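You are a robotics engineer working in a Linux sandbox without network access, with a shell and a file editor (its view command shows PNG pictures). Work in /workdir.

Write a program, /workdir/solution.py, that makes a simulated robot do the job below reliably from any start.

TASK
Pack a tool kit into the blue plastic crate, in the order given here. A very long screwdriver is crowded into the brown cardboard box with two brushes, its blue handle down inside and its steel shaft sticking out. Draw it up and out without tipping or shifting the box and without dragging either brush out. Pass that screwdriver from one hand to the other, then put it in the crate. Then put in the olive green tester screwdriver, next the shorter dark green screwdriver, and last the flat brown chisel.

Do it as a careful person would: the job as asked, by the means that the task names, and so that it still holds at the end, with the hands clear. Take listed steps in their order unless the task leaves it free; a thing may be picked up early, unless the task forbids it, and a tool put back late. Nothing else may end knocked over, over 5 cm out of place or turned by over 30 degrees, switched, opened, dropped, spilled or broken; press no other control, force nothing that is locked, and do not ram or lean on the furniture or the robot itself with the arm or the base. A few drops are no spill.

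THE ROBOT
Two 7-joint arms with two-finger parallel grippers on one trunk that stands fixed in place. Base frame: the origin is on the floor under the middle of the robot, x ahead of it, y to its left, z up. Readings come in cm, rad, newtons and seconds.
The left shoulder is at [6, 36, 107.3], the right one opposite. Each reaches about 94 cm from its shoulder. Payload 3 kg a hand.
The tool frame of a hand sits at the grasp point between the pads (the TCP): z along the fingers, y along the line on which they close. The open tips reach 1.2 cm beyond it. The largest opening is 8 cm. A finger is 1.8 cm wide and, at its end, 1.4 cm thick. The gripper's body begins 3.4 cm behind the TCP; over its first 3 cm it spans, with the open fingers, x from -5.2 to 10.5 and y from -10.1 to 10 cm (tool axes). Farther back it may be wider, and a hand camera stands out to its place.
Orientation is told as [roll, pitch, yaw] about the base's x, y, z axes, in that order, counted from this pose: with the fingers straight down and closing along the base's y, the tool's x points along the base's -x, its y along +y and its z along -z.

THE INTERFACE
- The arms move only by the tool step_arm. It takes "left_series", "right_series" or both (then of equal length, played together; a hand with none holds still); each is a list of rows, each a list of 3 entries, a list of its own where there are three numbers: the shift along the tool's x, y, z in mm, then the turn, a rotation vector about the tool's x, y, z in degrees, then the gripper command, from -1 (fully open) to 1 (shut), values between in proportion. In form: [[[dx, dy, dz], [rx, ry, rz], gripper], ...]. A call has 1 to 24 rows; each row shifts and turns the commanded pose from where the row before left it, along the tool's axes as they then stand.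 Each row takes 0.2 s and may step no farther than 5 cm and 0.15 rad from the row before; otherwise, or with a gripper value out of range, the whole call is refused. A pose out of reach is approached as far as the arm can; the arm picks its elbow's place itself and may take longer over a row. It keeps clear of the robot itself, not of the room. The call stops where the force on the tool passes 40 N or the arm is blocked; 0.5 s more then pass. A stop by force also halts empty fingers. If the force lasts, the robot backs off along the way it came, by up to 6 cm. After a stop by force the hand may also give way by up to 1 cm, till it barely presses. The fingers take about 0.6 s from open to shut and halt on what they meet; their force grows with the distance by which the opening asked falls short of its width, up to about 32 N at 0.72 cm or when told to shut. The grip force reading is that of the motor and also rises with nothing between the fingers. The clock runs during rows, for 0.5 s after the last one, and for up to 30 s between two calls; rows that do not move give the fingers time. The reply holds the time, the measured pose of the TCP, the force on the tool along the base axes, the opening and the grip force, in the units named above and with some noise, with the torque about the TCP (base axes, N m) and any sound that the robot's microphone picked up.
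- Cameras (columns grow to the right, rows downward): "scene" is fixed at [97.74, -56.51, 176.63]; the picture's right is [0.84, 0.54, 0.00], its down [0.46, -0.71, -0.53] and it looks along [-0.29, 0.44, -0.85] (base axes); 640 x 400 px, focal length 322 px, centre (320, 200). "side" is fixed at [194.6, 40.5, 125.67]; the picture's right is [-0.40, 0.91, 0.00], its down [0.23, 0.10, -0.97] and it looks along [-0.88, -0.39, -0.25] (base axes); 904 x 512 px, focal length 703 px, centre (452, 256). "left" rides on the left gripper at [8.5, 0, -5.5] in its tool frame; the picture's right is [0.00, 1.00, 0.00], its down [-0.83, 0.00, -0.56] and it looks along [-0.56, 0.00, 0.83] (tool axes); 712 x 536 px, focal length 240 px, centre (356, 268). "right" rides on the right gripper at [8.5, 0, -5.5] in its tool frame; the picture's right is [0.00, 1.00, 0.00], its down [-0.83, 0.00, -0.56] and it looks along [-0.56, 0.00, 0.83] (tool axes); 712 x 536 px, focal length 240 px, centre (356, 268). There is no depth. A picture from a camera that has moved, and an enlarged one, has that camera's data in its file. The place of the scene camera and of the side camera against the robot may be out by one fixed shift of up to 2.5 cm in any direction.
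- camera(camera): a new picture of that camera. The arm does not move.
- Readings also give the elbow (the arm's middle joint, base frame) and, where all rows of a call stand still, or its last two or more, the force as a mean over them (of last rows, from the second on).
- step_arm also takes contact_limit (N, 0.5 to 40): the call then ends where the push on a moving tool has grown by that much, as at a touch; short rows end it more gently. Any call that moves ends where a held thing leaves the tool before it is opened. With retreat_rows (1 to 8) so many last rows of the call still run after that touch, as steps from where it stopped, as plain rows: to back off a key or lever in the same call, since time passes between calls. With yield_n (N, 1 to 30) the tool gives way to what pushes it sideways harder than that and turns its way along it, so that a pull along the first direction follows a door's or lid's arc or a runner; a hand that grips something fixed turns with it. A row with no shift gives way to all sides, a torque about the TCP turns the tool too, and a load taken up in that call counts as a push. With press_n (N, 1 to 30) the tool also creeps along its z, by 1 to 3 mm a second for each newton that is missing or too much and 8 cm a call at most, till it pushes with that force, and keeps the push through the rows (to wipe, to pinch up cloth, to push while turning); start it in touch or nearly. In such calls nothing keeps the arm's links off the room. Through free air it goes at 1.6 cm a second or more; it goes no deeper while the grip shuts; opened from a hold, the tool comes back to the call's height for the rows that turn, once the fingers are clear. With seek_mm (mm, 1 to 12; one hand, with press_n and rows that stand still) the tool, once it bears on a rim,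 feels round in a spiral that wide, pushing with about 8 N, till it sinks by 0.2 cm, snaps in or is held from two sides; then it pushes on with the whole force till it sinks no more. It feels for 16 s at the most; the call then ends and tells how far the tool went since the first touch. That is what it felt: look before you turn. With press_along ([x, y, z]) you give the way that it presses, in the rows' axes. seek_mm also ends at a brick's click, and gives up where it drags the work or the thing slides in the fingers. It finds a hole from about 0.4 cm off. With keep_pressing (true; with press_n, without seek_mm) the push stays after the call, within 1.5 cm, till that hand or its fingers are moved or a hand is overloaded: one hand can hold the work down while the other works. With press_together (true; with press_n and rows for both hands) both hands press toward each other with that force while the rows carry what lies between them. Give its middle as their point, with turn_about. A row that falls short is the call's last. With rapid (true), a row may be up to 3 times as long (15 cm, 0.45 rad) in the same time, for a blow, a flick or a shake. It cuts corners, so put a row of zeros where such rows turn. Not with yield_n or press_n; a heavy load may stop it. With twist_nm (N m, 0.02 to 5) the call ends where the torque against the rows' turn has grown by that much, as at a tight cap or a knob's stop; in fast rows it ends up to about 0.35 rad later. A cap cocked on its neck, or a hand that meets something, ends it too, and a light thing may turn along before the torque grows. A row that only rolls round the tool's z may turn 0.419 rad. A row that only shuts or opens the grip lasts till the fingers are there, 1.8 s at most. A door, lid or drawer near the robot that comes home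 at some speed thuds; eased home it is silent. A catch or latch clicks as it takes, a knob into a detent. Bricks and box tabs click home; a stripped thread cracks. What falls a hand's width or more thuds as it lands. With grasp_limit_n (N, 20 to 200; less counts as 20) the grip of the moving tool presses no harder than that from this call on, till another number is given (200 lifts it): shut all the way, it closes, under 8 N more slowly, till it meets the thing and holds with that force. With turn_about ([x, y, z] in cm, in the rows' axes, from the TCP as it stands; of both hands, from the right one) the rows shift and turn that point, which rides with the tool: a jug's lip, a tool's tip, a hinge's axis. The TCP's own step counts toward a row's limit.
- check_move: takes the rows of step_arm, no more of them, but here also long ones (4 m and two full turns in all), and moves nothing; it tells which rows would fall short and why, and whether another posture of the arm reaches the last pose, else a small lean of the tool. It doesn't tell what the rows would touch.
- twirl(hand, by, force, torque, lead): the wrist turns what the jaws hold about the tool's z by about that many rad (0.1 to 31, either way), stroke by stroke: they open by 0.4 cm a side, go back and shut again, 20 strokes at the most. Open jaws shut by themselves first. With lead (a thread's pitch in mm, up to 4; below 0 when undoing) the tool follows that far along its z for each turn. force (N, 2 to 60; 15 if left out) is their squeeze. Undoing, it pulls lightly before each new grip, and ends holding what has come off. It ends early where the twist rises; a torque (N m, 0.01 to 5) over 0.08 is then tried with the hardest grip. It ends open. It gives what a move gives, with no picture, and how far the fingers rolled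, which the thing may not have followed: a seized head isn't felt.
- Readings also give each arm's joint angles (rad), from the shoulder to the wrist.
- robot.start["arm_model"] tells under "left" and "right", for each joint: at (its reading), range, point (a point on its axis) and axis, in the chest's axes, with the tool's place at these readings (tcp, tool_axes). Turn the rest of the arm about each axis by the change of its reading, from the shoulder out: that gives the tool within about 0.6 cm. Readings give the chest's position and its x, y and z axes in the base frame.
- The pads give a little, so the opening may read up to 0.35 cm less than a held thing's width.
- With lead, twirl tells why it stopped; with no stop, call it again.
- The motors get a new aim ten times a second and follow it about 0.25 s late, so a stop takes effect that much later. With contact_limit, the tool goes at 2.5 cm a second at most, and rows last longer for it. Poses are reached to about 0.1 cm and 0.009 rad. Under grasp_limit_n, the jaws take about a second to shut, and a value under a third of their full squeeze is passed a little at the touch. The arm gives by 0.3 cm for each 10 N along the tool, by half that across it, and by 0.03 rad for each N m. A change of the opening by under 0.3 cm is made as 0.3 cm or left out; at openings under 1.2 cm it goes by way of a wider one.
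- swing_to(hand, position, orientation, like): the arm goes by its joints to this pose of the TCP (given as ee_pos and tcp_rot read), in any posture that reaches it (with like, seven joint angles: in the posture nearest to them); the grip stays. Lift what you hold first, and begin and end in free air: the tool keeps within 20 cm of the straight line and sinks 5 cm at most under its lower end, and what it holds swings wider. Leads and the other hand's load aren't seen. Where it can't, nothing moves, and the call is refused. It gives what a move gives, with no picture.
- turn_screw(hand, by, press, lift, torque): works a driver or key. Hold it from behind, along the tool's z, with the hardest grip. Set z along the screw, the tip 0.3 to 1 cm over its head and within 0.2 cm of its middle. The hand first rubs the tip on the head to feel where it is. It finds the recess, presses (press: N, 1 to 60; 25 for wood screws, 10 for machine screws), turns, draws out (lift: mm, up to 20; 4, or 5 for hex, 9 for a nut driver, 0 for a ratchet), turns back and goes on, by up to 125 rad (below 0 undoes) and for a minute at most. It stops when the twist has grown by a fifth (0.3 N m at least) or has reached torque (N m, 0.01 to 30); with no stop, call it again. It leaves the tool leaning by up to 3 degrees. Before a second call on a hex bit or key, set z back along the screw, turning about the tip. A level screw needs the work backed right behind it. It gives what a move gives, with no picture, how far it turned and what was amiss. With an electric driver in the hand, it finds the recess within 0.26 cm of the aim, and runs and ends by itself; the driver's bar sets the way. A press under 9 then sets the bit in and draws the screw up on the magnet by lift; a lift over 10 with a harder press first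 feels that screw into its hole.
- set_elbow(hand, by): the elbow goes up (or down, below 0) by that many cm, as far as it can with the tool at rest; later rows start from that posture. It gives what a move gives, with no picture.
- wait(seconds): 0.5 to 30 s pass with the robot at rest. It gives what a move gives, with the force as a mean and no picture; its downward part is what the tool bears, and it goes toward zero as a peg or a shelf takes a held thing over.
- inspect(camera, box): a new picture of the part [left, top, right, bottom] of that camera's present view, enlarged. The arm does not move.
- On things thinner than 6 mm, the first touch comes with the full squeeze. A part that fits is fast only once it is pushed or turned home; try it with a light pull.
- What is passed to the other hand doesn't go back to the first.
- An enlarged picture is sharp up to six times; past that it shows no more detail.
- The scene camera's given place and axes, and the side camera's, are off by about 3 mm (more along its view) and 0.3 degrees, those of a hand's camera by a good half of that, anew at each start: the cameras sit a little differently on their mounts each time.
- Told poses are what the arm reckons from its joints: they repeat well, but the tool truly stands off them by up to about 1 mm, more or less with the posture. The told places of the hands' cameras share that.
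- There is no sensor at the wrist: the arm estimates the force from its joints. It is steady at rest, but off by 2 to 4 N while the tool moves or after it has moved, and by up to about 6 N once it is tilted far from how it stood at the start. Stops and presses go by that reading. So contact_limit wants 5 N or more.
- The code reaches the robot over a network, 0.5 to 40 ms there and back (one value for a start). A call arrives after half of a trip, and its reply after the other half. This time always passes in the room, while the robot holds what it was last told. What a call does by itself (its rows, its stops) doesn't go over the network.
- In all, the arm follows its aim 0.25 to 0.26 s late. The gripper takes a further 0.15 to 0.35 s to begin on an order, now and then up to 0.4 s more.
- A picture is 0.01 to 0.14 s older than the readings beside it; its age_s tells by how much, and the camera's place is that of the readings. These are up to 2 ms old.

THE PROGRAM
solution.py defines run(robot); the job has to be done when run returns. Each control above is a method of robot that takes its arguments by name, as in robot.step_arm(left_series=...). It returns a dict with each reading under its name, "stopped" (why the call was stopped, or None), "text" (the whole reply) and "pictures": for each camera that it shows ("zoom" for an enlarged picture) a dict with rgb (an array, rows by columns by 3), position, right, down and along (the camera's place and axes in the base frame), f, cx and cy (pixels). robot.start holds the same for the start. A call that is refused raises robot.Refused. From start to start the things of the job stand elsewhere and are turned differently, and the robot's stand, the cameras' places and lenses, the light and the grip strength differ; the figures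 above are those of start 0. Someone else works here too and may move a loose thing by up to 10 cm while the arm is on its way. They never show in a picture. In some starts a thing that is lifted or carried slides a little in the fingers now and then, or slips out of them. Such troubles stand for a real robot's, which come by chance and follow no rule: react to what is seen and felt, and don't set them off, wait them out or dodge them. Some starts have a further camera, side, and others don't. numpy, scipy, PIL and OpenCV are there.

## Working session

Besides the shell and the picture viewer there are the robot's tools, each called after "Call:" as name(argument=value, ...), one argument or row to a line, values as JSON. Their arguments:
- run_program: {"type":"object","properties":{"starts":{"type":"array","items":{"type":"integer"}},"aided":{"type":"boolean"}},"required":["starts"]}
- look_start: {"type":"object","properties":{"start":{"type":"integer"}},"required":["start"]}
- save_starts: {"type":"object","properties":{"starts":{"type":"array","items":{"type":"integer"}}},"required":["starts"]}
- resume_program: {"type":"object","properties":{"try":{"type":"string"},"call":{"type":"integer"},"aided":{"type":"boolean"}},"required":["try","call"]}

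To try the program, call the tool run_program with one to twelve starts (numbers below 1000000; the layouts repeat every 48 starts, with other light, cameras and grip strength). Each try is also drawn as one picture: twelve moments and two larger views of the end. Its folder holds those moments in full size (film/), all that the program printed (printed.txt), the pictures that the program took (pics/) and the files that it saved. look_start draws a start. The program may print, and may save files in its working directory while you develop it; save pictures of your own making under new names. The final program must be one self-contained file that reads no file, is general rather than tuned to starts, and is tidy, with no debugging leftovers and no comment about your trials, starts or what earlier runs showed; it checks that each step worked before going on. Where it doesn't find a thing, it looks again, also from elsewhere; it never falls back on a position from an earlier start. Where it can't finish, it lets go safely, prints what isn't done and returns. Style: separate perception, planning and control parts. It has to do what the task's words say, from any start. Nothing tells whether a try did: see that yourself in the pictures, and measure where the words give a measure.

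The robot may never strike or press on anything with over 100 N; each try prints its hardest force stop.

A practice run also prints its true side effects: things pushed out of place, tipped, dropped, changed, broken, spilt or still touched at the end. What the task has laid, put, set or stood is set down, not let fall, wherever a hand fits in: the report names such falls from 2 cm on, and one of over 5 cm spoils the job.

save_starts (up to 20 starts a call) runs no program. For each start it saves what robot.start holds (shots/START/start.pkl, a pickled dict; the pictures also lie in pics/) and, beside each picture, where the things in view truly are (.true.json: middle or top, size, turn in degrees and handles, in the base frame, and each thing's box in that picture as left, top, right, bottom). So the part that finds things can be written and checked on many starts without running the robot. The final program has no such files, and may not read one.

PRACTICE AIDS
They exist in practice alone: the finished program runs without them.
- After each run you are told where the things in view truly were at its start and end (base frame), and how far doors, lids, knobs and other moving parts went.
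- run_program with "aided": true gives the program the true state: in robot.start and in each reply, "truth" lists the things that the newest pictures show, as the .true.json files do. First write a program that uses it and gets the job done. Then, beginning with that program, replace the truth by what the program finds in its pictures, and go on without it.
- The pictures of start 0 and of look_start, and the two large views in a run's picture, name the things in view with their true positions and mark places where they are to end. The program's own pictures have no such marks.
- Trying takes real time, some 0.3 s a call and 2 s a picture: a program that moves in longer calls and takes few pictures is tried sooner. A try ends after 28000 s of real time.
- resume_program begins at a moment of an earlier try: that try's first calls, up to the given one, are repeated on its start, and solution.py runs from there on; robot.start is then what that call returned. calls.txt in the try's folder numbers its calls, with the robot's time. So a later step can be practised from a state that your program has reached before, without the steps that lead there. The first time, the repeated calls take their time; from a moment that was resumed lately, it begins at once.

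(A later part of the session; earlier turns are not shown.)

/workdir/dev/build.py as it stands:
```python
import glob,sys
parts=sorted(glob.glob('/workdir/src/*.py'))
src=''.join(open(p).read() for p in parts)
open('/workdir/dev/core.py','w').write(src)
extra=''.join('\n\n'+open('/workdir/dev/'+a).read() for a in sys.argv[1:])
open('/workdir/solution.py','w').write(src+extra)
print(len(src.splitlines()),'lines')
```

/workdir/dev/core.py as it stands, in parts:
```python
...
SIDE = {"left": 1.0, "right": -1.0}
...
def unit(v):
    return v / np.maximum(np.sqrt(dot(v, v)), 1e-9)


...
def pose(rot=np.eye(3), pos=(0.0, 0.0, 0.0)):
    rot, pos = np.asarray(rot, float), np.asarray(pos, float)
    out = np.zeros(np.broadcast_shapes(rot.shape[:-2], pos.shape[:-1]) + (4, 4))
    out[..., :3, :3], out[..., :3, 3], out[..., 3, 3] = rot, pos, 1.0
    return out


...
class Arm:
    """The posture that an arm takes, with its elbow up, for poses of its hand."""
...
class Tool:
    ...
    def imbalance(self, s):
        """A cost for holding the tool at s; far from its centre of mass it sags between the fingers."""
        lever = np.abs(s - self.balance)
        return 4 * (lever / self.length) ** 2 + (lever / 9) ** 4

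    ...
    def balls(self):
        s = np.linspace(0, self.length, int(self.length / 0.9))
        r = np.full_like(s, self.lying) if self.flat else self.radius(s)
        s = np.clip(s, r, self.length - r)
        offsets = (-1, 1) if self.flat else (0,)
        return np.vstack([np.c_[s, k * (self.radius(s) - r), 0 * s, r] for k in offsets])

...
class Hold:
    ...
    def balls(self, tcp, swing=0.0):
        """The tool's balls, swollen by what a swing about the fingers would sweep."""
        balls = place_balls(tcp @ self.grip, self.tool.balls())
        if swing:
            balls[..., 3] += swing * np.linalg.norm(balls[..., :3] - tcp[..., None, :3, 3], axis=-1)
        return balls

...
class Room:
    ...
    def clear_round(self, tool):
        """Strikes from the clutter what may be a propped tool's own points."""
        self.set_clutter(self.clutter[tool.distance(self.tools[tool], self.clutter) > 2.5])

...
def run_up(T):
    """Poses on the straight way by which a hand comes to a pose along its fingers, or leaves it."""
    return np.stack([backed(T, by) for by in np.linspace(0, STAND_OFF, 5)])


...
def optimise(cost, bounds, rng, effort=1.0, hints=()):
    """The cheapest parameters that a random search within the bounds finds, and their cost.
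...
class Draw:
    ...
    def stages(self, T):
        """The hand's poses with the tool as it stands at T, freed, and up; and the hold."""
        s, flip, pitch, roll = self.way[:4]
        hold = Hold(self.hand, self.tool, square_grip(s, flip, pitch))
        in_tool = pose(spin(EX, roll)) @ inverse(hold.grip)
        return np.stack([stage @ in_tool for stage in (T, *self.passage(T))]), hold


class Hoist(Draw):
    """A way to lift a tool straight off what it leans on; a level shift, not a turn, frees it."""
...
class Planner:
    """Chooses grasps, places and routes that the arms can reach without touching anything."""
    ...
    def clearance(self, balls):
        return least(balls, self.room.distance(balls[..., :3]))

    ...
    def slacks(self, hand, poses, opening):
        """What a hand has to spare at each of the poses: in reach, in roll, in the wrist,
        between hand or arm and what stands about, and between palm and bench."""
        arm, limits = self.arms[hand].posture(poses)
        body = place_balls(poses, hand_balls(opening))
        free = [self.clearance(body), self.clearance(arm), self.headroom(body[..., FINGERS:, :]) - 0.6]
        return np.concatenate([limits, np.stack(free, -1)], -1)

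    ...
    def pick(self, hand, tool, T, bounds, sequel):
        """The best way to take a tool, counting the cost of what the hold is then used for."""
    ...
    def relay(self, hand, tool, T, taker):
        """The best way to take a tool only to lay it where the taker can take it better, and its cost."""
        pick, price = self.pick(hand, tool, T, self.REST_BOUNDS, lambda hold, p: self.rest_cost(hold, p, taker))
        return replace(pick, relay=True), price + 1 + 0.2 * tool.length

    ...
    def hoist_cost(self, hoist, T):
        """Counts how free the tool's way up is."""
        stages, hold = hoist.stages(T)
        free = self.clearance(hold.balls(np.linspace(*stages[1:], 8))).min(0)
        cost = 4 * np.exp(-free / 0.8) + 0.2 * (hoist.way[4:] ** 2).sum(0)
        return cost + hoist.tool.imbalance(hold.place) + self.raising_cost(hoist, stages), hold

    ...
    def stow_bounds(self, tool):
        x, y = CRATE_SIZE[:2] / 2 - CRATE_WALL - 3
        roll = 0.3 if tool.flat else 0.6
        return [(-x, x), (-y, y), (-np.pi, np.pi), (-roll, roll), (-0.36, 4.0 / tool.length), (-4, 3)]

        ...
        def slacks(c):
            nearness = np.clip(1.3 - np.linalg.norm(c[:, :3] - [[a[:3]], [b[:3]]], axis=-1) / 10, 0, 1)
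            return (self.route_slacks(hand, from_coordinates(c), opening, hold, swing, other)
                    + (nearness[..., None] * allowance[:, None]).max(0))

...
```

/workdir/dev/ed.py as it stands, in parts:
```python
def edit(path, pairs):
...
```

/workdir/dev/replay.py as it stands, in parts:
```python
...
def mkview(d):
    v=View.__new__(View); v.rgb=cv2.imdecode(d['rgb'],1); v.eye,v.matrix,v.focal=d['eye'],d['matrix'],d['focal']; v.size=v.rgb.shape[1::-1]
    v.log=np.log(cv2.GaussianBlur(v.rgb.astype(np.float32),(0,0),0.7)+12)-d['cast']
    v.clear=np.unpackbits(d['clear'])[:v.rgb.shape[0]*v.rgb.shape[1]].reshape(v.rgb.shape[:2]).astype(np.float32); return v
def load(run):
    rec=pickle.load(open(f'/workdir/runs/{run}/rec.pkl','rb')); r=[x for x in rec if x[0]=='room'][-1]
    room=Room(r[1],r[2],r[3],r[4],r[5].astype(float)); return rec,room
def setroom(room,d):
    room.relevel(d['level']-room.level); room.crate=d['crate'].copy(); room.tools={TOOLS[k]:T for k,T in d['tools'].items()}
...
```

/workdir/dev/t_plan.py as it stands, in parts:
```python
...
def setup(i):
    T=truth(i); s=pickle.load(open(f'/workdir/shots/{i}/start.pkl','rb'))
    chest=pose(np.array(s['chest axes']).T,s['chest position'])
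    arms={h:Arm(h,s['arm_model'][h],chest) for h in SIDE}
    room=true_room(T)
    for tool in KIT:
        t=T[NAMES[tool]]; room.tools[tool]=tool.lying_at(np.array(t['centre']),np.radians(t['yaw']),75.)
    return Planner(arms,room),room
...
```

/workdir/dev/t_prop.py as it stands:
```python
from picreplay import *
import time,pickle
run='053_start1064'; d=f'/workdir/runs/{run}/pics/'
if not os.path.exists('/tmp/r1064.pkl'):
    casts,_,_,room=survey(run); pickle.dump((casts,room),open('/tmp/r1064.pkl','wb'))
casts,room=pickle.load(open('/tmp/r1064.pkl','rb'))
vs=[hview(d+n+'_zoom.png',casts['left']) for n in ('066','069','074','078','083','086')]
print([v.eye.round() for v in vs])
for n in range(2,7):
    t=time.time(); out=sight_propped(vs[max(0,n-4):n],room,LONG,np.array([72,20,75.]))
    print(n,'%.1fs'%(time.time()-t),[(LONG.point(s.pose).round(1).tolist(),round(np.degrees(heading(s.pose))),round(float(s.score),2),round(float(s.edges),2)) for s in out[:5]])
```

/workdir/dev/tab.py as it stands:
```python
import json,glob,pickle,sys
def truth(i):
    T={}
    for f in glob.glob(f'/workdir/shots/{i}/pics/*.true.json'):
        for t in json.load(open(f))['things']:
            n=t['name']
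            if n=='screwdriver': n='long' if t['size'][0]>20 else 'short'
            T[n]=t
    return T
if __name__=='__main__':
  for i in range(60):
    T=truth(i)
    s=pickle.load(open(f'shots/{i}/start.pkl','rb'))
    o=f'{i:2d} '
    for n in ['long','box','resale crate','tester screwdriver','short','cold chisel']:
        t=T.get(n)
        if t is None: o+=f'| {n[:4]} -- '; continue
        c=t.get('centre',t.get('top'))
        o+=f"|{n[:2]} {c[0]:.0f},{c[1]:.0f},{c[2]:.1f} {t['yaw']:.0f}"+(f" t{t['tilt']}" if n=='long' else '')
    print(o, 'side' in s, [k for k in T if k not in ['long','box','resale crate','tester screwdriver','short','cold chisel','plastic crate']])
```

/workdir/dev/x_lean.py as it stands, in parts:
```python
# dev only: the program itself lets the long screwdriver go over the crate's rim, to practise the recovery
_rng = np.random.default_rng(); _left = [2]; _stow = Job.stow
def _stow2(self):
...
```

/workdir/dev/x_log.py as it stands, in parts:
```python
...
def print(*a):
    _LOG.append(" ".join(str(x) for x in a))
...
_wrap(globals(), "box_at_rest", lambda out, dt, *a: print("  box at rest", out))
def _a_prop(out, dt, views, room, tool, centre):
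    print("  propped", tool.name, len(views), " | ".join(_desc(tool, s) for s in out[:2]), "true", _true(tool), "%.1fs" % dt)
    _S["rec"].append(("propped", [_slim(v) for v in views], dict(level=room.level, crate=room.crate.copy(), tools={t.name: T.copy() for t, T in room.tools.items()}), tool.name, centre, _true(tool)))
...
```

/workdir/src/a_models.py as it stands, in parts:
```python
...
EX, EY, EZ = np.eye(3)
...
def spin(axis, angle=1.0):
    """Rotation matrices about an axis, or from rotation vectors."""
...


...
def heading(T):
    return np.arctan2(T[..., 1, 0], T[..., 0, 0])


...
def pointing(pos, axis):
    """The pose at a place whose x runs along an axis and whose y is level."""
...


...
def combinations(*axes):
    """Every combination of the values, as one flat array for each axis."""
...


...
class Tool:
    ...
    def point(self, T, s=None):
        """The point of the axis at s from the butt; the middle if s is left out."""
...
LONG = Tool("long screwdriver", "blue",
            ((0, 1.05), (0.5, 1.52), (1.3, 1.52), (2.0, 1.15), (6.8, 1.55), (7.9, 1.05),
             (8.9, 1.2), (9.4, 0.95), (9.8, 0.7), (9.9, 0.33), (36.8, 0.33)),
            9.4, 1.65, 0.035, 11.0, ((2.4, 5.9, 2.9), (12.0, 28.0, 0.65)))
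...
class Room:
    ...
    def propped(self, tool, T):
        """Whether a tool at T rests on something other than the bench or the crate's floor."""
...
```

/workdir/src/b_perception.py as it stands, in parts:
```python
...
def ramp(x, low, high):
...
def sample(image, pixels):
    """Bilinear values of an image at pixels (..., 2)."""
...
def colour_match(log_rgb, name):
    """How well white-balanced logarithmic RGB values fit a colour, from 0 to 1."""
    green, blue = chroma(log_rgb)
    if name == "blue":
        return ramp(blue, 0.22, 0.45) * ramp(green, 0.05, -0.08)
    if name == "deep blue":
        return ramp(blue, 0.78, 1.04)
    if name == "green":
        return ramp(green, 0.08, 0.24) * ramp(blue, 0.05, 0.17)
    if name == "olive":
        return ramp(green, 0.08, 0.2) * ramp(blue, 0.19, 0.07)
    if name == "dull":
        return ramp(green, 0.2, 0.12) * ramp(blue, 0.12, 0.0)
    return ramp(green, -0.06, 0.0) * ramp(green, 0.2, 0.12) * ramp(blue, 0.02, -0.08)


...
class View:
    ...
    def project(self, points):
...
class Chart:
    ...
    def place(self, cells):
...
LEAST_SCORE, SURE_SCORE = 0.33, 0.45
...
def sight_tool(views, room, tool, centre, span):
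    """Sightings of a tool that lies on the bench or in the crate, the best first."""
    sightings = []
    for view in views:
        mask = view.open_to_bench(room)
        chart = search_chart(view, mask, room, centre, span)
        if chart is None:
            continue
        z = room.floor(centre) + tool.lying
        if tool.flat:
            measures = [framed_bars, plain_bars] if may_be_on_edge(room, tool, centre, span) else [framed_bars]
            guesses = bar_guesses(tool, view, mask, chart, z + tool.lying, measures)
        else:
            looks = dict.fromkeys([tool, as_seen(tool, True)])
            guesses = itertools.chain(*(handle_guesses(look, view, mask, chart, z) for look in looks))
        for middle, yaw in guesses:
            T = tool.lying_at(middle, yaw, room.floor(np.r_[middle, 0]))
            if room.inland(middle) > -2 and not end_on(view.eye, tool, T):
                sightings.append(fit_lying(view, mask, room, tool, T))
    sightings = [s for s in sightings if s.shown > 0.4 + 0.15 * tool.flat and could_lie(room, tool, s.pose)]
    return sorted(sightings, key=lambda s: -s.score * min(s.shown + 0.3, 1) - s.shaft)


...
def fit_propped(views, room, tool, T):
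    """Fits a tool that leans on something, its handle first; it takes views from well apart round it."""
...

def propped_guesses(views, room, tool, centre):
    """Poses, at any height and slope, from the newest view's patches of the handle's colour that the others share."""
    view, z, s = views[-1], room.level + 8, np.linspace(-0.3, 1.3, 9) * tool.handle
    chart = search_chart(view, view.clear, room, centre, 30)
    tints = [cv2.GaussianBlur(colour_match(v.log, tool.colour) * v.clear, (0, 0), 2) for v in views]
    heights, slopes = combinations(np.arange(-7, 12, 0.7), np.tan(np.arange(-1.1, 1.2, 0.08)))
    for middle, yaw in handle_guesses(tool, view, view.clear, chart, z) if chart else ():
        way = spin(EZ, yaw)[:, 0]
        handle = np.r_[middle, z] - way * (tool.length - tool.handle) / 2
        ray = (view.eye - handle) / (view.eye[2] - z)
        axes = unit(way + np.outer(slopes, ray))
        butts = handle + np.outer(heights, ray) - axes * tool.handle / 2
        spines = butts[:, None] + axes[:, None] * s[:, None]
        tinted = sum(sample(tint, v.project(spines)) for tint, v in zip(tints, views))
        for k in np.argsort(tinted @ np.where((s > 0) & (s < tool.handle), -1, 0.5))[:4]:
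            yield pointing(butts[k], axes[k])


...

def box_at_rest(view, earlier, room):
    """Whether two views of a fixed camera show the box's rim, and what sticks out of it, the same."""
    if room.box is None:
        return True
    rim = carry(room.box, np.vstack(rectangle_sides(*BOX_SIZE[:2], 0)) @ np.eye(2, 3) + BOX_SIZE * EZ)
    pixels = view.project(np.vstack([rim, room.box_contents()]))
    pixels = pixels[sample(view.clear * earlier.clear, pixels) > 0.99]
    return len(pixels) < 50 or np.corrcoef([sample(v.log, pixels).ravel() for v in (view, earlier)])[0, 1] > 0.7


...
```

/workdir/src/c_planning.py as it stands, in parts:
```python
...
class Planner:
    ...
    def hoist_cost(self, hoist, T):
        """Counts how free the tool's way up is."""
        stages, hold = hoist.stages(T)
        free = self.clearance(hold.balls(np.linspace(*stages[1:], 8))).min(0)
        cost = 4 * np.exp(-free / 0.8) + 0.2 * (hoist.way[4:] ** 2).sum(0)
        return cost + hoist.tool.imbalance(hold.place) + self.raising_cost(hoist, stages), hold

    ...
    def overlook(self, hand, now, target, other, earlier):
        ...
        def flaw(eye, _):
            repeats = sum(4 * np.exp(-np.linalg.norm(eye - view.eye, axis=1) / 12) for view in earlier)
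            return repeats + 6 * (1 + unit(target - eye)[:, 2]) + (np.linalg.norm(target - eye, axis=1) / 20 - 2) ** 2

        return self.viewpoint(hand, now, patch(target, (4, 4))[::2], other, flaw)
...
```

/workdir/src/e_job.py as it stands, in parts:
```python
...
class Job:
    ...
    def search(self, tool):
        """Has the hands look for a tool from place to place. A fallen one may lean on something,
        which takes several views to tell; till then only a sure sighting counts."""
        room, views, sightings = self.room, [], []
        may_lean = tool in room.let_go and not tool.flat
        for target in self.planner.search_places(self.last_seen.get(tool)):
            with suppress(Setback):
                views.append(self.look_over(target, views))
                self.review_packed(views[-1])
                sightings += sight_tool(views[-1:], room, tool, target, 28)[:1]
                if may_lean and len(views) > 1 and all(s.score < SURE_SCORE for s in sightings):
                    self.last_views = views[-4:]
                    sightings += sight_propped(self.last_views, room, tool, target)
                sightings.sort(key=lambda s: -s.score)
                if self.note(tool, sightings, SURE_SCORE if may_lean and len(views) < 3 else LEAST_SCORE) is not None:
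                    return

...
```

View /workdir/dev/m1.png

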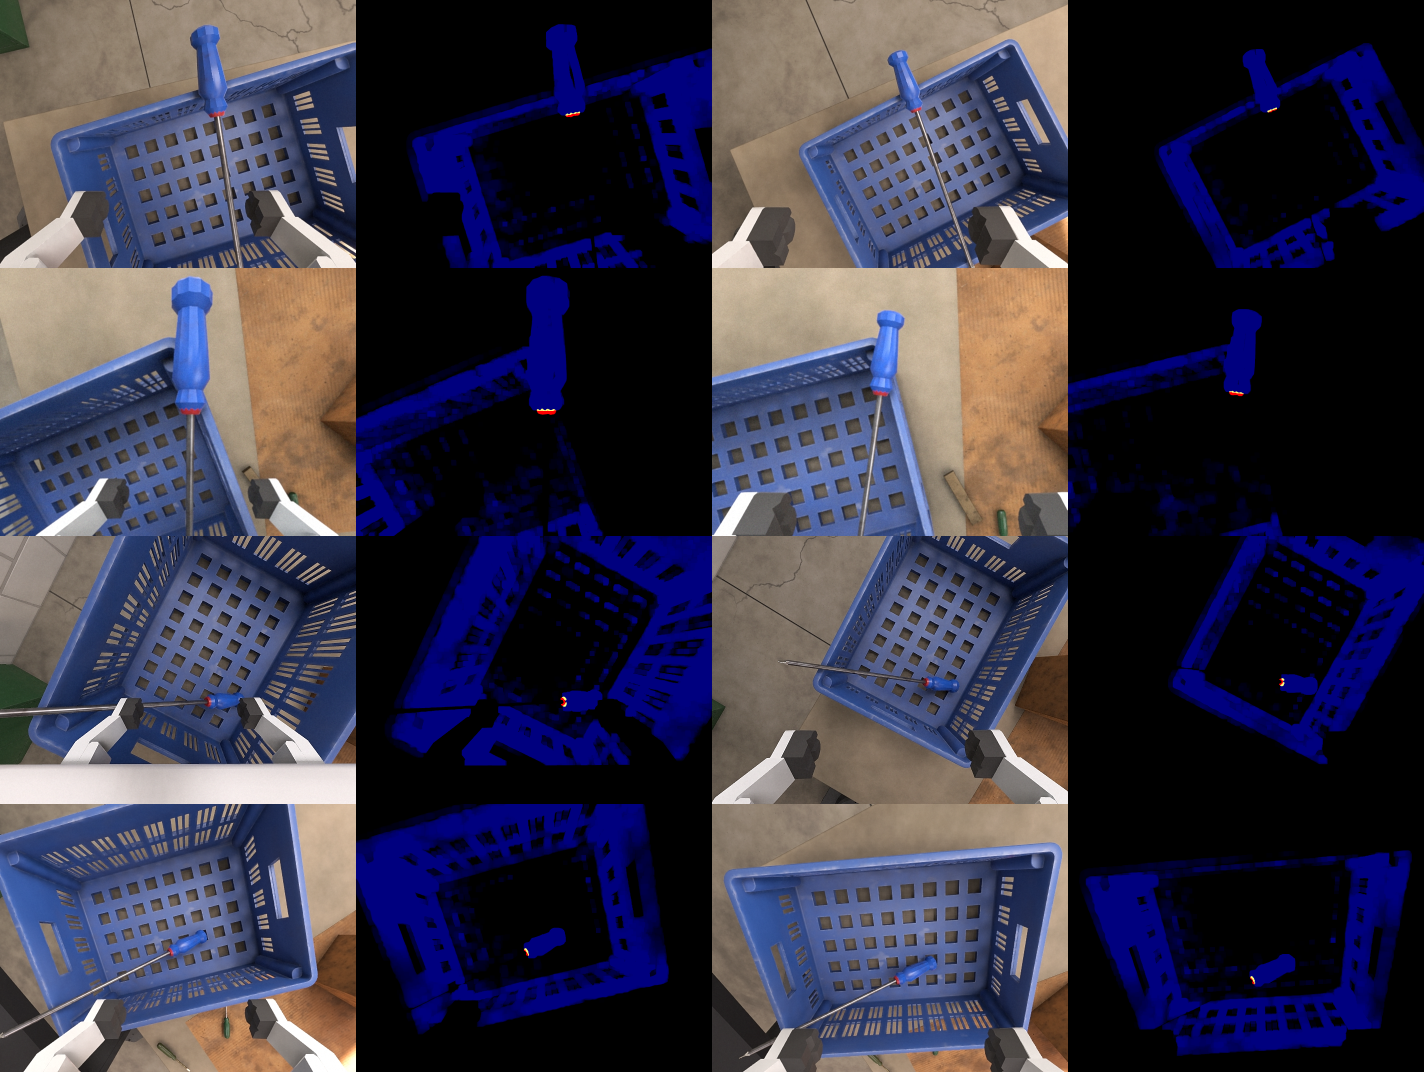

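```bash
cd /workdir; cat > /tmp/e.py <<'EOF'
from ed import edit
edit('b_perception.py', [
('''    if name == "green":
''', '''    if name == "red":
        return ramp(green, -0.6, -0.9)
    if name == "green":
'''),
("def propped_guesses(", "def box_at_rest", '''def find_collar(views, room, centre):
    """The place near a centre at which the views agree best on the red collar beside the long screwdriver's handle."""
    steps, votes = np.arange(-30, 30, 0.5), 0
    places = np.stack(np.meshgrid(centre[0] + steps, centre[1] + steps, room.level + np.arange(1, 26, 0.5)), -1)
    for view in views:
        mark = colour_match(view.log, "red") * cv2.dilate(colour_match(view.log, "deep blue"), np.ones((21, 21)))
        votes += sample(cv2.GaussianBlur(cv2.dilate(mark, np.ones((9, 9))), (0, 0), 4), view.project(places))
    return places.reshape(-1, 3)[votes.argmax()] if votes.max() > 1.1 else None


def sight_propped(views, room, centre):
    """Sightings of the long screwdriver where it has fallen onto something, the best first. From its collar
    on, the handle shows deep blue one way, and the shaft as a thin gap in the crate's blue the other way."""
    collar = find_collar(views, room, centre)
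    if collar is None:
        return []
    yaws, slopes = combinations(np.arange(0, 2 * np.pi, 0.04), np.arange(-1.3, 1.3, 0.05))
    axes, votes = (spin(EZ, yaws) @ spin(EY, slopes))[..., 0], 0
    for view in views:
        width = int(1.8 * view.focal / np.linalg.norm(collar - view.eye))
        gaps = cv2.morphologyEx(colour_match(view.log, "blue"), cv2.MORPH_BLACKHAT, np.ones((width, width)))
        for image, reach in ((colour_match(view.log, "deep blue"), -LONG.handle), (2 * gaps, 2 * LONG.handle)):
            pixels = view.project(collar + axes[:, None] * np.linspace(0.1, 0.95, 12)[:, None] * reach)
            votes += sample(cv2.GaussianBlur(image * view.clear, (0, 0), width / 5), pixels).sum(1)
    guesses = (pointing(collar - axis * LONG.handle, axis) for axis in axes[np.argsort(-votes)[:24:4]])
    sightings = [fit_propped(views, room, LONG, T) for T in guesses]
    return sorted((s for s in sightings if s.score > SURE_SCORE and room.propped(LONG, s.pose)), key=lambda s: -s.score)


''')])
EOF
dev/py /tmp/e.py; python3 dev/build.py >/dev/null; grep -n "SCORE\b.*=\|^SURE\|^LEAST" src/a_models.py src/b_perception.py | head; cat > dev/t_prop2.py <<'EOF'
from replay import *
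import time
for run in sorted(glob.glob('/workdir/runs/05[4-9]_start*')):
    run=run.split('/')[-1]; rec,room=load(run); last=None; n=0
    for r in [r for r in rec if r[0]=='propped']:
        n=n+1 if last==r[-1] else 0; last=r[-1]
        if n>3: continue
        setroom(room,r[2]); vs=[mkview(d) for d in r[1]]; t=time.time()
        c=find_collar(vs,room,r[4]); core.SURE_SCORE=-1
        out=sight_propped(vs,room,r[4])
        print(run[-4:],len(vs),'true',r[-1][:2],'collar',c,[(LONG.point(s.pose).round(1).tolist(),round(np.degrees(heading(s.pose))),round(float(s.score),2),round(float(s.edges),2)) for s in out[:2]],'%.1fs'%(time.time()-t))
EOF
dev/py dev/t_prop2.py; sed -i 's/room,LONG,np.array/room,np.array/' dev/t_prop.py; dev/py dev/t_prop.py
```

```text
src/b_perception.py:305:LEAST_EDGES, SURE_EDGES = 0.28, 0.62
src/b_perception.py:306:LEAST_SCORE, SURE_SCORE = 0.33, 0.45
src/b_perception.py:307:LEAST_STANDING_SCORE = 0.52
src/b_perception.py:770:    return sorted((s for s in sightings if s.score > SURE_SCORE and room.propped(LONG, s.pose)), key=lambda s: -s.score)
5009 2 true ([88.2, 27.7, 93.0], -93.0) collar [89.89 37.03 87.03] [([89.2, 28.4, 88.8], -95, 0.0, 0.51), ([89.7, 28.3, 86.4], -93, 0.0, 0.5)] 1.1s
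5009 3 true ([88.2, 27.7, 93.0], -93.0) collar [89.   36.5  94.03] [([89.6, 30.7, 87.5], -81, 0.43, 0.54), ([89.3, 29.3, 88.3], -84, 0.42, 0.52)] 1.1s
5009 4 true ([88.2, 27.7, 93.0], -93.0) collar [88.59 36.77 94.03] [([89.3, 29.2, 87.9], -86, 0.44, 0.49), ([89.2, 29.3, 88.2], -85, 0.41, 0.49)] 1.8s
5009 4 true ([88.2, 27.7, 93.0], -93.0) collar [89.   36.5  94.03] [([88.3, 27.0, 92.8], -91, 0.58, 0.61), ([88.1, 27.5, 93.0], -94, 0.55, 0.58)] 1.5s
5011 2 true ([55.5, 24.3, 86.6], 171.0) collar [63.6  23.18 82.02] [([55.9, 24.4, 86.5], 171, 0.67, 0.66), ([55.8, 24.4, 86.3], 171, 0.66, 0.65)] 1.2s
5014 2 true ([76.7, 17.7, 86.8], -159.0) collar [84.49 20.53 82.98] [([77.4, 18.0, 87.6], -159, 0.0, 0.61), ([77.3, 17.9, 87.2], -159, 0.0, 0.6)] 1.1s
5014 3 true ([76.7, 17.7, 86.8], -159.0) collar [84.5  20.5  81.98] [([77.2, 17.8, 86.7], -159, 0.59, 0.58), ([77.3, 17.9, 86.3], -159, 0.58, 0.58)] 1.3s
5014 2 true ([81.8, 14.9, 93.0], 172.0) collar [91.23 13.89 91.48] [([86.1, 15.6, 85.2], 157, 0.27, 0.3), ([89.2, 15.4, 82.9], 141, 0.26, 0.37)] 0.8s
5014 3 true ([81.8, 14.9, 93.0], 172.0) collar [91.   13.5  95.48] [([84.8, 15.2, 89.1], 166, 0.31, 0.38), ([87.1, 14.9, 88.7], 163, 0.3, 0.43)] 1.2s
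5014 4 true ([81.8, 14.9, 93.0], 172.0) collar [91.   13.5  95.48] [([83.9, 15.3, 90.3], 169, 0.32, 0.37), ([84.7, 15.2, 89.0], 166, 0.3, 0.37)] 1.5s
5014 4 true ([81.8, 14.9, 93.0], 172.0) collar None [] 0.4s
5019 2 true ([70.2, 34.9, 86.9], 4.0) collar [62.58 34.14 81.44] [([70.6, 34.8, 87.4], 4, 0.71, 0.77), ([70.5, 34.9, 87.3], 4, 0.71, 0.77)] 0.8s
5019 2 true ([85.4, 29.9, 86.5], 112.0) collar [88.57 22.16 82.44] [([85.5, 29.5, 86.8], 112, 0.0, 0.63), ([85.5, 29.4, 86.7], 112, 0.0, 0.63)] 0.8s
5019 3 true ([85.4, 29.9, 86.5], 112.0) collar [88.5  22.   81.44] [([85.6, 29.4, 86.7], 112, 0.0, 0.59), ([85.6, 29.3, 86.5], 112, 0.0, 0.59)] 1.4s
5019 4 true ([85.4, 29.9, 86.5], 112.0) collar [88.26 22.16 81.94] [([85.5, 29.5, 85.7], 112, 0.6, 0.58), ([85.6, 29.4, 85.8], 112, 0.59, 0.58)] 1.7s
5019 2 true ([85.4, 29.9, 86.5], 112.0) collar [88.62 22.35 82.44] [([85.8, 29.5, 86.1], 112, 0.61, 0.6), ([85.7, 29.5, 86.1], 112, 0.61, 0.6)] 0.9s
5064 2 true ([64.6, 33.4, 92.9], -106.0) collar [66.94 42.24 93.53] [([64.9, 33.8, 91.6], -106, 0.0, 0.73), ([66.8, 39.0, 85.7], -104, 0.0, 0.49)] 0.9s
5064 3 true ([64.6, 33.4, 92.9], -106.0) collar [67.5  42.   93.53] [([64.7, 33.3, 93.3], -106, 0.65, 0.7), ([64.8, 33.7, 93.4], -106, 0.63, 0.66)] 1.2s
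[array([ 65.,  29., 112.]), array([ 63.,  30., 128.]), array([ 87.,  35., 116.]), array([ 76.,   9., 121.]), array([ 57.,  56., 121.]), array([ 86.,  21., 108.])]
2 0.7s []
3 1.1s [([73.8, 19.6, 85.4], -41, 0.56, 0.6), ([73.8, 19.6, 85.5], -41, 0.56, 0.6), ([73.8, 19.6, 85.5], -41, 0.56, 0.59), ([73.8, 19.6, 85.5], -41, 0.56, 0.59), ([73.8, 19.6, 85.5], -41, 0.56, 0.59)]
4 1.8s [([73.8, 19.6, 85.6], -41, 0.57, 0.59), ([73.8, 19.6, 85.6], -41, 0.56, 0.59), ([73.8, 19.6, 85.5], -41, 0.56, 0.59), ([73.9, 19.6, 85.6], -41, 0.56, 0.59), ([73.9, 19.6, 85.6], -41, 0.56, 0.59)]
5 2.2s [([73.8, 19.6, 85.5], -40, 0.57, 0.6), ([73.8, 19.6, 85.5], -40, 0.57, 0.6), ([73.8, 19.6, 85.5], -40, 0.57, 0.6), ([73.8, 19.6, 85.6], -41, 0.56, 0.59), ([73.9, 19.6, 85.6], -41, 0.56, 0.59)]
6 2.2s [([73.8, 19.6, 85.5], -41, 0.54, 0.56), ([73.8, 19.6, 85.6], -41, 0.54, 0.56), ([73.8, 19.6, 85.5], -41, 0.54, 0.56), ([73.8, 19.6, 85.6], -41, 0.54, 0.56), ([73.8, 19.6, 85.7], -41, 0.54, 0.56)]
```

```bash
cd /workdir; cat > /tmp/e.py <<'EOF'
from ed import edit
edit('b_perception.py', [
("    guesses = (pointing(collar - axis", "def box_at_rest", '''    sightings = []
    for _ in range(6):
        axis = axes[votes.argmax()]
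        votes[axes @ axis > 0.985] = 0
        sightings.append(fit_propped(views, room, LONG, pointing(collar - axis * LONG.handle, axis)))
    return sorted((s for s in sightings if s.score > SURE_SCORE and room.propped(LONG, s.pose)), key=lambda s: -s.score)


''')])
edit('c_planning.py', [
('''            repeats = sum(4 * np.exp(-np.linalg.norm(eye - view.eye, axis=1) / 12) for view in earlier)
            return repeats + 6 * (1 + unit(target - eye)[:, 2]) + (np.linalg.norm(target - eye, axis=1) / 20 - 2) ** 2
''','''            rays = unit(target - eye)
            repeats = sum(4 * np.exp(12 * (rays @ unit(target - view.eye) - 1)) for view in earlier)
            return repeats + 6 * (1 + rays[:, 2]) + (np.linalg.norm(target - eye, axis=1) / 20 - 2) ** 2
'''),
("return cost + hoist.tool.imbalance(hold.place)", "return cost + 3 * hoist.tool.imbalance(hold.place)")])
edit('e_job.py', [
('''Has the hands look for a tool from place to place. A fallen one may lean on something,
        which takes several views to tell; till then only a sure sighting counts."""''','''Has the hands look for a tool from place to place. The long one may have fallen onto something,
        which takes several views to tell; till then only a sure sighting counts."""'''),
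("may_lean = tool in room.let_go and not tool.flat", "may_lean = tool is LONG and tool in room.let_go"),
("sight_propped(self.last_views, room, tool, target)", "sight_propped(self.last_views, room, target)")])
EOF
dev/py /tmp/e.py; python3 dev/build.py >/dev/null; dev/py dev/t_prop2.py | cut -c1-200; grep -v "^    #" runs/054_start5019/log.txt | awk '/FORCED/{f++} f>1' | grep -v "route\|plan look" | cut -c1-200; grep -v "^    #" runs/054_start5025/log.txt | awk '/FORCED/{f++} f>1' | grep -v "route\|plan look" | cut -c1-200
```

```text
5009 2 true ([88.2, 27.7, 93.0], -93.0) collar [89.89 37.03 87.03] [([89.2, 28.4, 88.8], -95, 0.0, 0.51), ([89.7, 28.5, 85.0], -91, 0.0, 0.45)] 0.8s
5009 3 true ([88.2, 27.7, 93.0], -93.0) collar [89.   36.5  94.03] [([89.4, 30.4, 88.2], -82, 0.37, 0.51), ([90.0, 32.2, 86.3], -80, 0.34, 0.51)] 1.6s
5009 4 true ([88.2, 27.7, 93.0], -93.0) collar [88.59 36.77 94.03] [([89.4, 29.0, 87.3], -84, 0.35, 0.39), ([90.1, 33.1, 86.5], -75, 0.29, 0.49)] 1.5s
5009 4 true ([88.2, 27.7, 93.0], -93.0) collar [89.   36.5  94.03] [([88.5, 27.1, 92.0], -91, 0.56, 0.61), ([88.1, 27.5, 93.0], -94, 0.55, 0.58)] 1.4s
5011 2 true ([55.5, 24.3, 86.6], 171.0) collar [63.6  23.18 82.02] [([55.6, 24.3, 86.0], 172, 0.68, 0.68), ([55.8, 24.4, 86.3], 171, 0.66, 0.65)] 1.2s
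5014 2 true ([76.7, 17.7, 86.8], -159.0) collar [84.49 20.53 82.98] [([77.4, 18.0, 87.6], -159, 0.0, 0.61), ([77.3, 17.9, 87.6], -159, 0.0, 0.6)] 1.2s
5014 3 true ([76.7, 17.7, 86.8], -159.0) collar [84.5  20.5  81.98] [([77.3, 17.9, 86.3], -159, 0.58, 0.58), ([77.1, 17.8, 86.2], -159, 0.58, 0.58)] 1.4s
5014 2 true ([81.8, 14.9, 93.0], 172.0) collar [91.23 13.89 91.48] [([86.1, 15.6, 85.2], 157, 0.27, 0.3), ([87.6, 15.7, 82.4], 162, 0.0, 0.59)] 0.8s
5014 3 true ([81.8, 14.9, 93.0], 172.0) collar [91.   13.5  95.48] [([82.5, 15.0, 94.2], 172, 0.36, 0.43), ([87.9, 15.1, 87.9], 160, 0.31, 0.42)] 1.2s
5014 4 true ([81.8, 14.9, 93.0], 172.0) collar [91.   13.5  95.48] [([82.4, 15.0, 94.1], 172, 0.36, 0.43), ([87.7, 15.1, 87.4], 161, 0.31, 0.41)] 1.5s
5014 4 true ([81.8, 14.9, 93.0], 172.0) collar None [] 0.3s
5019 2 true ([70.2, 34.9, 86.9], 4.0) collar [62.58 34.14 81.44] [([70.5, 34.9, 87.3], 4, 0.71, 0.77), ([70.3, 34.8, 87.1], 4, 0.71, 0.77)] 0.8s
5019 2 true ([85.4, 29.9, 86.5], 112.0) collar [88.57 22.16 82.44] [([85.5, 29.5, 86.8], 112, 0.0, 0.63), ([85.6, 29.3, 87.2], 112, 0.0, 0.63)] 0.8s
5019 3 true ([85.4, 29.9, 86.5], 112.0) collar [88.5  22.   81.44] [([85.5, 29.5, 86.4], 112, 0.0, 0.58), ([85.5, 29.5, 86.9], 112, 0.0, 0.57)] 1.1s
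5019 4 true ([85.4, 29.9, 86.5], 112.0) collar [88.26 22.16 81.94] [([85.5, 29.5, 85.7], 112, 0.6, 0.58), ([85.6, 29.4, 85.8], 112, 0.59, 0.58)] 1.6s
5019 2 true ([85.4, 29.9, 86.5], 112.0) collar [88.62 22.35 82.44] [([85.8, 29.5, 86.1], 112, 0.61, 0.6), ([85.8, 29.5, 86.2], 112, 0.61, 0.6)] 0.7s
5064 2 true ([64.6, 33.4, 92.9], -106.0) collar [66.94 42.24 93.53] [([64.9, 33.8, 91.6], -106, 0.0, 0.73), ([65.0, 34.1, 94.5], -106, 0.0, 0.71)] 0.8s
5064 3 true ([64.6, 33.4, 92.9], -106.0) collar [67.5  42.   93.53] [([64.7, 33.3, 93.3], -106, 0.65, 0.7), ([64.8, 33.7, 93.2], -106, 0.63, 0.66)] 1.2s
FORCED [83. 29. 98.] 99 inside 0.76 handle in False tip in False
Setback: the long screwdriver slipped out of the left hand.
== recover
== fetch long screwdriver
  sight long screwdriver  true ([85.4, 29.9, 86.5], 112.0, 109) 0.1s
  sight long screwdriver  true ([85.4, 29.9, 86.5], 112.0, 109) 0.1s
  propped long screwdriver 2  true ([85.4, 29.9, 86.5], 112.0, 109) 2.2s
  sight long screwdriver  true ([85.4, 29.9, 86.5], 112.0, 109) 0.1s
  propped long screwdriver 3  true ([85.4, 29.9, 86.5], 112.0, 109) 0.0s
  sight long screwdriver  true ([85.4, 29.9, 86.5], 112.0, 109) 0.1s
  propped long screwdriver 4 [85.62 29.35 85.86] 112 s0.60 e0.58 v0.98 | [85.58 29.46 85.83] 112 s0.59 e0.58 v0.98 true ([85.4, 29.9, 86.5], 112.0, 109) 3.6s
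Setback: there is no clear way to take the long screwdriver from where it leans.
== recover
== fetch long screwdriver
  sight long screwdriver  true ([85.4, 29.9, 86.5], 112.0, 109) 0.1s
  sight long screwdriver  true ([85.4, 29.9, 86.5], 112.0, 109) 0.1s
  propped long screwdriver 2 [85.79 29.23 85.84] 111 s0.62 e0.61 v0.74 | [85.76 29.38 86.  ] 112 s0.62 e0.61 v0.78 true ([85.4, 29.9, 86.5], 112.0, 109) 2.6s
The long screwdriver is left as it lies in the crate; no hand fits in to set it down again.
Stopped: dev: only the long one.
Not packed: tester screwdriver, short screwdriver, chisel.
== finish
FORCED [88. 28. 98.] 18 inside 0.84 handle in False tip in True
Setback: the long screwdriver slipped out of the left hand.
== recover
== fetch long screwdriver
  sight long screwdriver [94.38 28.28 77.23] 21 s0.67 e0.71 v0.87 true ([94.7, 28.2, 77.2], 21.0, 68) 0.1s
  plan take the long screwdriver [ 6.98  0.97  0.02 -0.2  11.68 -4.84  2.81  0.35  0.03  1.85] cost 18.9 6.8s
  plan nudge left [ 9.07  0.45 -0.24  2.03 -3.14 -0.04  0.34] 17.1s
  again long screwdriver [93.49 28.04 77.23] 22 s0.47 e0.54 v0.58 expected [94.38 28.28 77.23] true ([94.7, 28.2, 77.2], 21.0, 68) 0.1s
== fetch long screwdriver
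  plan nudge left [ 7.78  0.51 -0.44  2.05  3.14 -0.19  0.37] 15.6s
  sight long screwdriver [93.44 28.08 77.23] 22 s0.43 e0.50 v0.52 true ([94.7, 28.2, 77.2], 21.0, 68) 0.1s
  again long screwdriver [93.44 28.08 77.23] 22 s0.43 e0.50 v0.52 | [93.43 28.09 77.23] 22 s0.43 e0.50 v0.52 expected [93.49 28.04 77.23] true ([94.7, 28.2, 77.2], 21.0, 68) 0.2s
  last long screwdriver [93.38 28.21 77.21] 23 s0.44 e0.49 v0.66 expected [93.44 28.08 77.21] true ([94.7, 28.2, 77.2], 21.0, 68)
== push
== fetch long screwdriver
  sight long screwdriver [93.89 26.75 77.23] 26 s0.59 e0.63 v0.91 true ([94.5, 27.1, 77.2], 26.0, 68) 0.1s
  plan nudge left [ 7.66  0.51 -0.52  2.    2.65 -0.03 -0.12] 17.6s
  sight long screwdriver [93.59 26.63 77.23] 26 s0.51 e0.56 v0.61 true ([94.5, 27.1, 77.2], 26.0, 68) 0.1s
  again long screwdriver [93.59 26.63 77.23] 26 s0.51 e0.56 v0.61 | [94.42 27.04 77.23] 26 s0.45 e0.56 v0.64 expected [93.89 26.75 77.23] true ([94.5, 27.1, 77.2], 26.0, 68) 0.2s
  last long screwdriver [93.71 26.38 77.17] 26 s0.41 e0.46 v0.38 expected [93.59 26.63 77.17] true ([94.6, 27.0, 77.2], 26.0, 68)
== push
== fetch long screwdriver
  sight long screwdriver [94.04 25.42 77.23] 32 s0.51 e0.58 v0.92 true ([94.1, 25.5, 77.2], 33.0, 68) 0.1s
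Setback: pushing does not free the long screwdriver.
== recover
== fetch long screwdriver
  sight long screwdriver [93.95 25.55 77.23] 33 s0.51 e0.58 v0.92 true ([94.1, 25.5, 77.2], 33.0, 68) 0.2s
The long screwdriver is left as it lies in the crate; no hand fits in to set it down again.
Stopped: dev: only the long one.
Not packed: tester screwdriver, short screwdriver, chisel.
== finish
```

```bash
cd /workdir; cat dev/t_plan.py | head -30; cat > dev/t_hoist.py <<'EOF'
from replay import *
import time
run=sys.argv[1]; rec,room=load(run)
start=pickle.load(open(f'/workdir/shots/{int(run.split("start")[1])%48}/start.pkl','rb'))
chest = pose(np.array(start["chest axes"]).T, start["chest position"])
arms={h:Arm(h,start["arm_model"][h],chest) for h in SIDE}
r=[r for r in rec if r[0]=='propped'][-1]; setroom(room,r[2]); vs=[mkview(d) for d in r[1]]
T=sight_propped(vs,room,r[4])[0].pose; room.tools[LONG]=T; room.clear_round(LONG)
print(T, room.crate)
P=Planner(arms,room)
h=Hoist('left',LONG,None,room.level+17)
ways=[LONG.grips[-1][:2], (-1, 1), (-0.75, 0.75), (-np.pi, np.pi)]+[(-3,3)]*2
for e in (1,1,3):
    w,c=optimise(lambda p:P.hoist_cost(replace(h,way=p),T)[0],ways,P.rng,e); print(w,c)
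    st,hold=replace(h,way=w[:,None]).stages(T); poses = np.stack([*run_up(st[0]), *np.linspace(*st[1:], 4)])
    print(P.slacks('left',poses,4.5).min(0), P.clearance(hold.balls(np.linspace(*st[1:], 8))).min(0))
for f in (lambda:P.pick('left',LONG,T,P.stow_bounds(LONG),P.stow_cost),lambda:P.relay('left',LONG,T,'left')):
    try: print(f())
    except Setback as e: print(e)
EOF
dev/py dev/t_hoist.py 054_start5019
```

```text
import sys,time,pickle
sys.path.insert(0,'/workdir/dev')
from core import *
from tab import truth
from t_perc import true_room,NAMES
np.set_printoptions(precision=2,suppress=True,linewidth=200)
def setup(i):
    T=truth(i); s=pickle.load(open(f'/workdir/shots/{i}/start.pkl','rb'))
    chest=pose(np.array(s['chest axes']).T,s['chest position'])
    arms={h:Arm(h,s['arm_model'][h],chest) for h in SIDE}
    room=true_room(T)
    for tool in KIT:
        t=T[NAMES[tool]]; room.tools[tool]=tool.lying_at(np.array(t['centre']),np.radians(t['yaw']),75.)
    return Planner(arms,room),room
def desc(P,hold,b):
    poses=np.stack([shifted(b.tcp,EZ*b.rise*k) for k in (0,.33,.67,1)])
    sl=P.slacks(hold.hand,poses,hold.width+RELEASE_GAP).min(0)
    T=b.tcp@hold.grip; t=hold.tool
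    fall=t.point(T,t.balance)[2]-(76.2+t.lying-t.slope*t.balance)
    balls=hold.balls(b.tcp)
    return 'lean %2.0f fall %.1f reach %.1f hand %.1f arm %.1f load %.1f tools %.1f'%(np.degrees(lean(b.tcp)),fall,sl[0]/2,sl[3],sl[4],P.clearance(balls),min(9,P.tool_clearance(np.vstack([balls,place_balls(b.tcp,hand_balls(hold.width+RELEASE_GAP))]),t)))
def lay(room,hold,b):
    T=b.tcp@hold.grip; room.tools[hold.tool]=hold.tool.lying_at(hold.tool.point(T),heading(T),room.floor(hold.tool.point(T)))
if __name__=='__main__':
  for i in map(int,sys.argv[1:]):
    P,room=setup(i); t0=time.time()
    try:
        grips=P.stowing_grips('left',LONG); t1=time.time()
        pick,price=P.pick('right',LONG,room.tools[LONG],P.MEETING_BOUNDS,lambda h,p:P.meeting_cost(h,grips,p)); t2=time.time()
        tcp,hold=pick.grasp(room.tools[LONG],75.)
[[-0.32 -0.93  0.19 91.63]
 [ 0.8  -0.37 -0.46 14.67]
 [ 0.5   0.    0.87 76.9 ]
 [ 0.    0.    0.    1.  ]] [[ 1.   -0.06  0.   98.26]
 [ 0.06  1.    0.   26.66]
 [ 0.    0.    1.   74.94]
 [ 0.    0.    0.    1.  ]]
[22.98 -0.    0.7  -0.04 -0.47 -0.2 ] 126.57931282689403
[[ 5.03  0.26  5.83 -0.55 11.64 14.7 ]] [1.06]
[22.94 -1.    0.71 -0.03 -0.49 -0.1 ] 126.49261328238478
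[[ 4.87  0.25  5.87 -0.52 11.63 14.71]] [1.]
[22.95 -0.53  0.68 -0.04 -0.54  0.51] 126.58214074317945
[[ 4.89  0.26  5.92 -0.54 11.7  14.71]] [0.76]
there is no clear way to take the long screwdriver
there is no clear way to take the long screwdriver
```

```bash
cd /workdir; sed -i 's/_left = \[2\]/_left = [3]/' dev/x_lean.py; sed -i 's/def _a_prop(out, dt, views, room, tool, centre):/def _a_prop(out, dt, views, room, centre, tool=LONG):/' dev/x_log.py; python3 dev/build.py x_log.py x_lean.py; dev/py dev/fake.py -t 7 2>&1 | tail -4
```

```text
2648 lines
  7 ok   falls 0.3 0.3 1.2 1.4 hand 1.9 arm 1.4 load 2.0 other 1.7 reach 2.0 shoves 0 grasps 6 t258 cpu27 
      Setback: the chisel no longer lies by the fingers.
```

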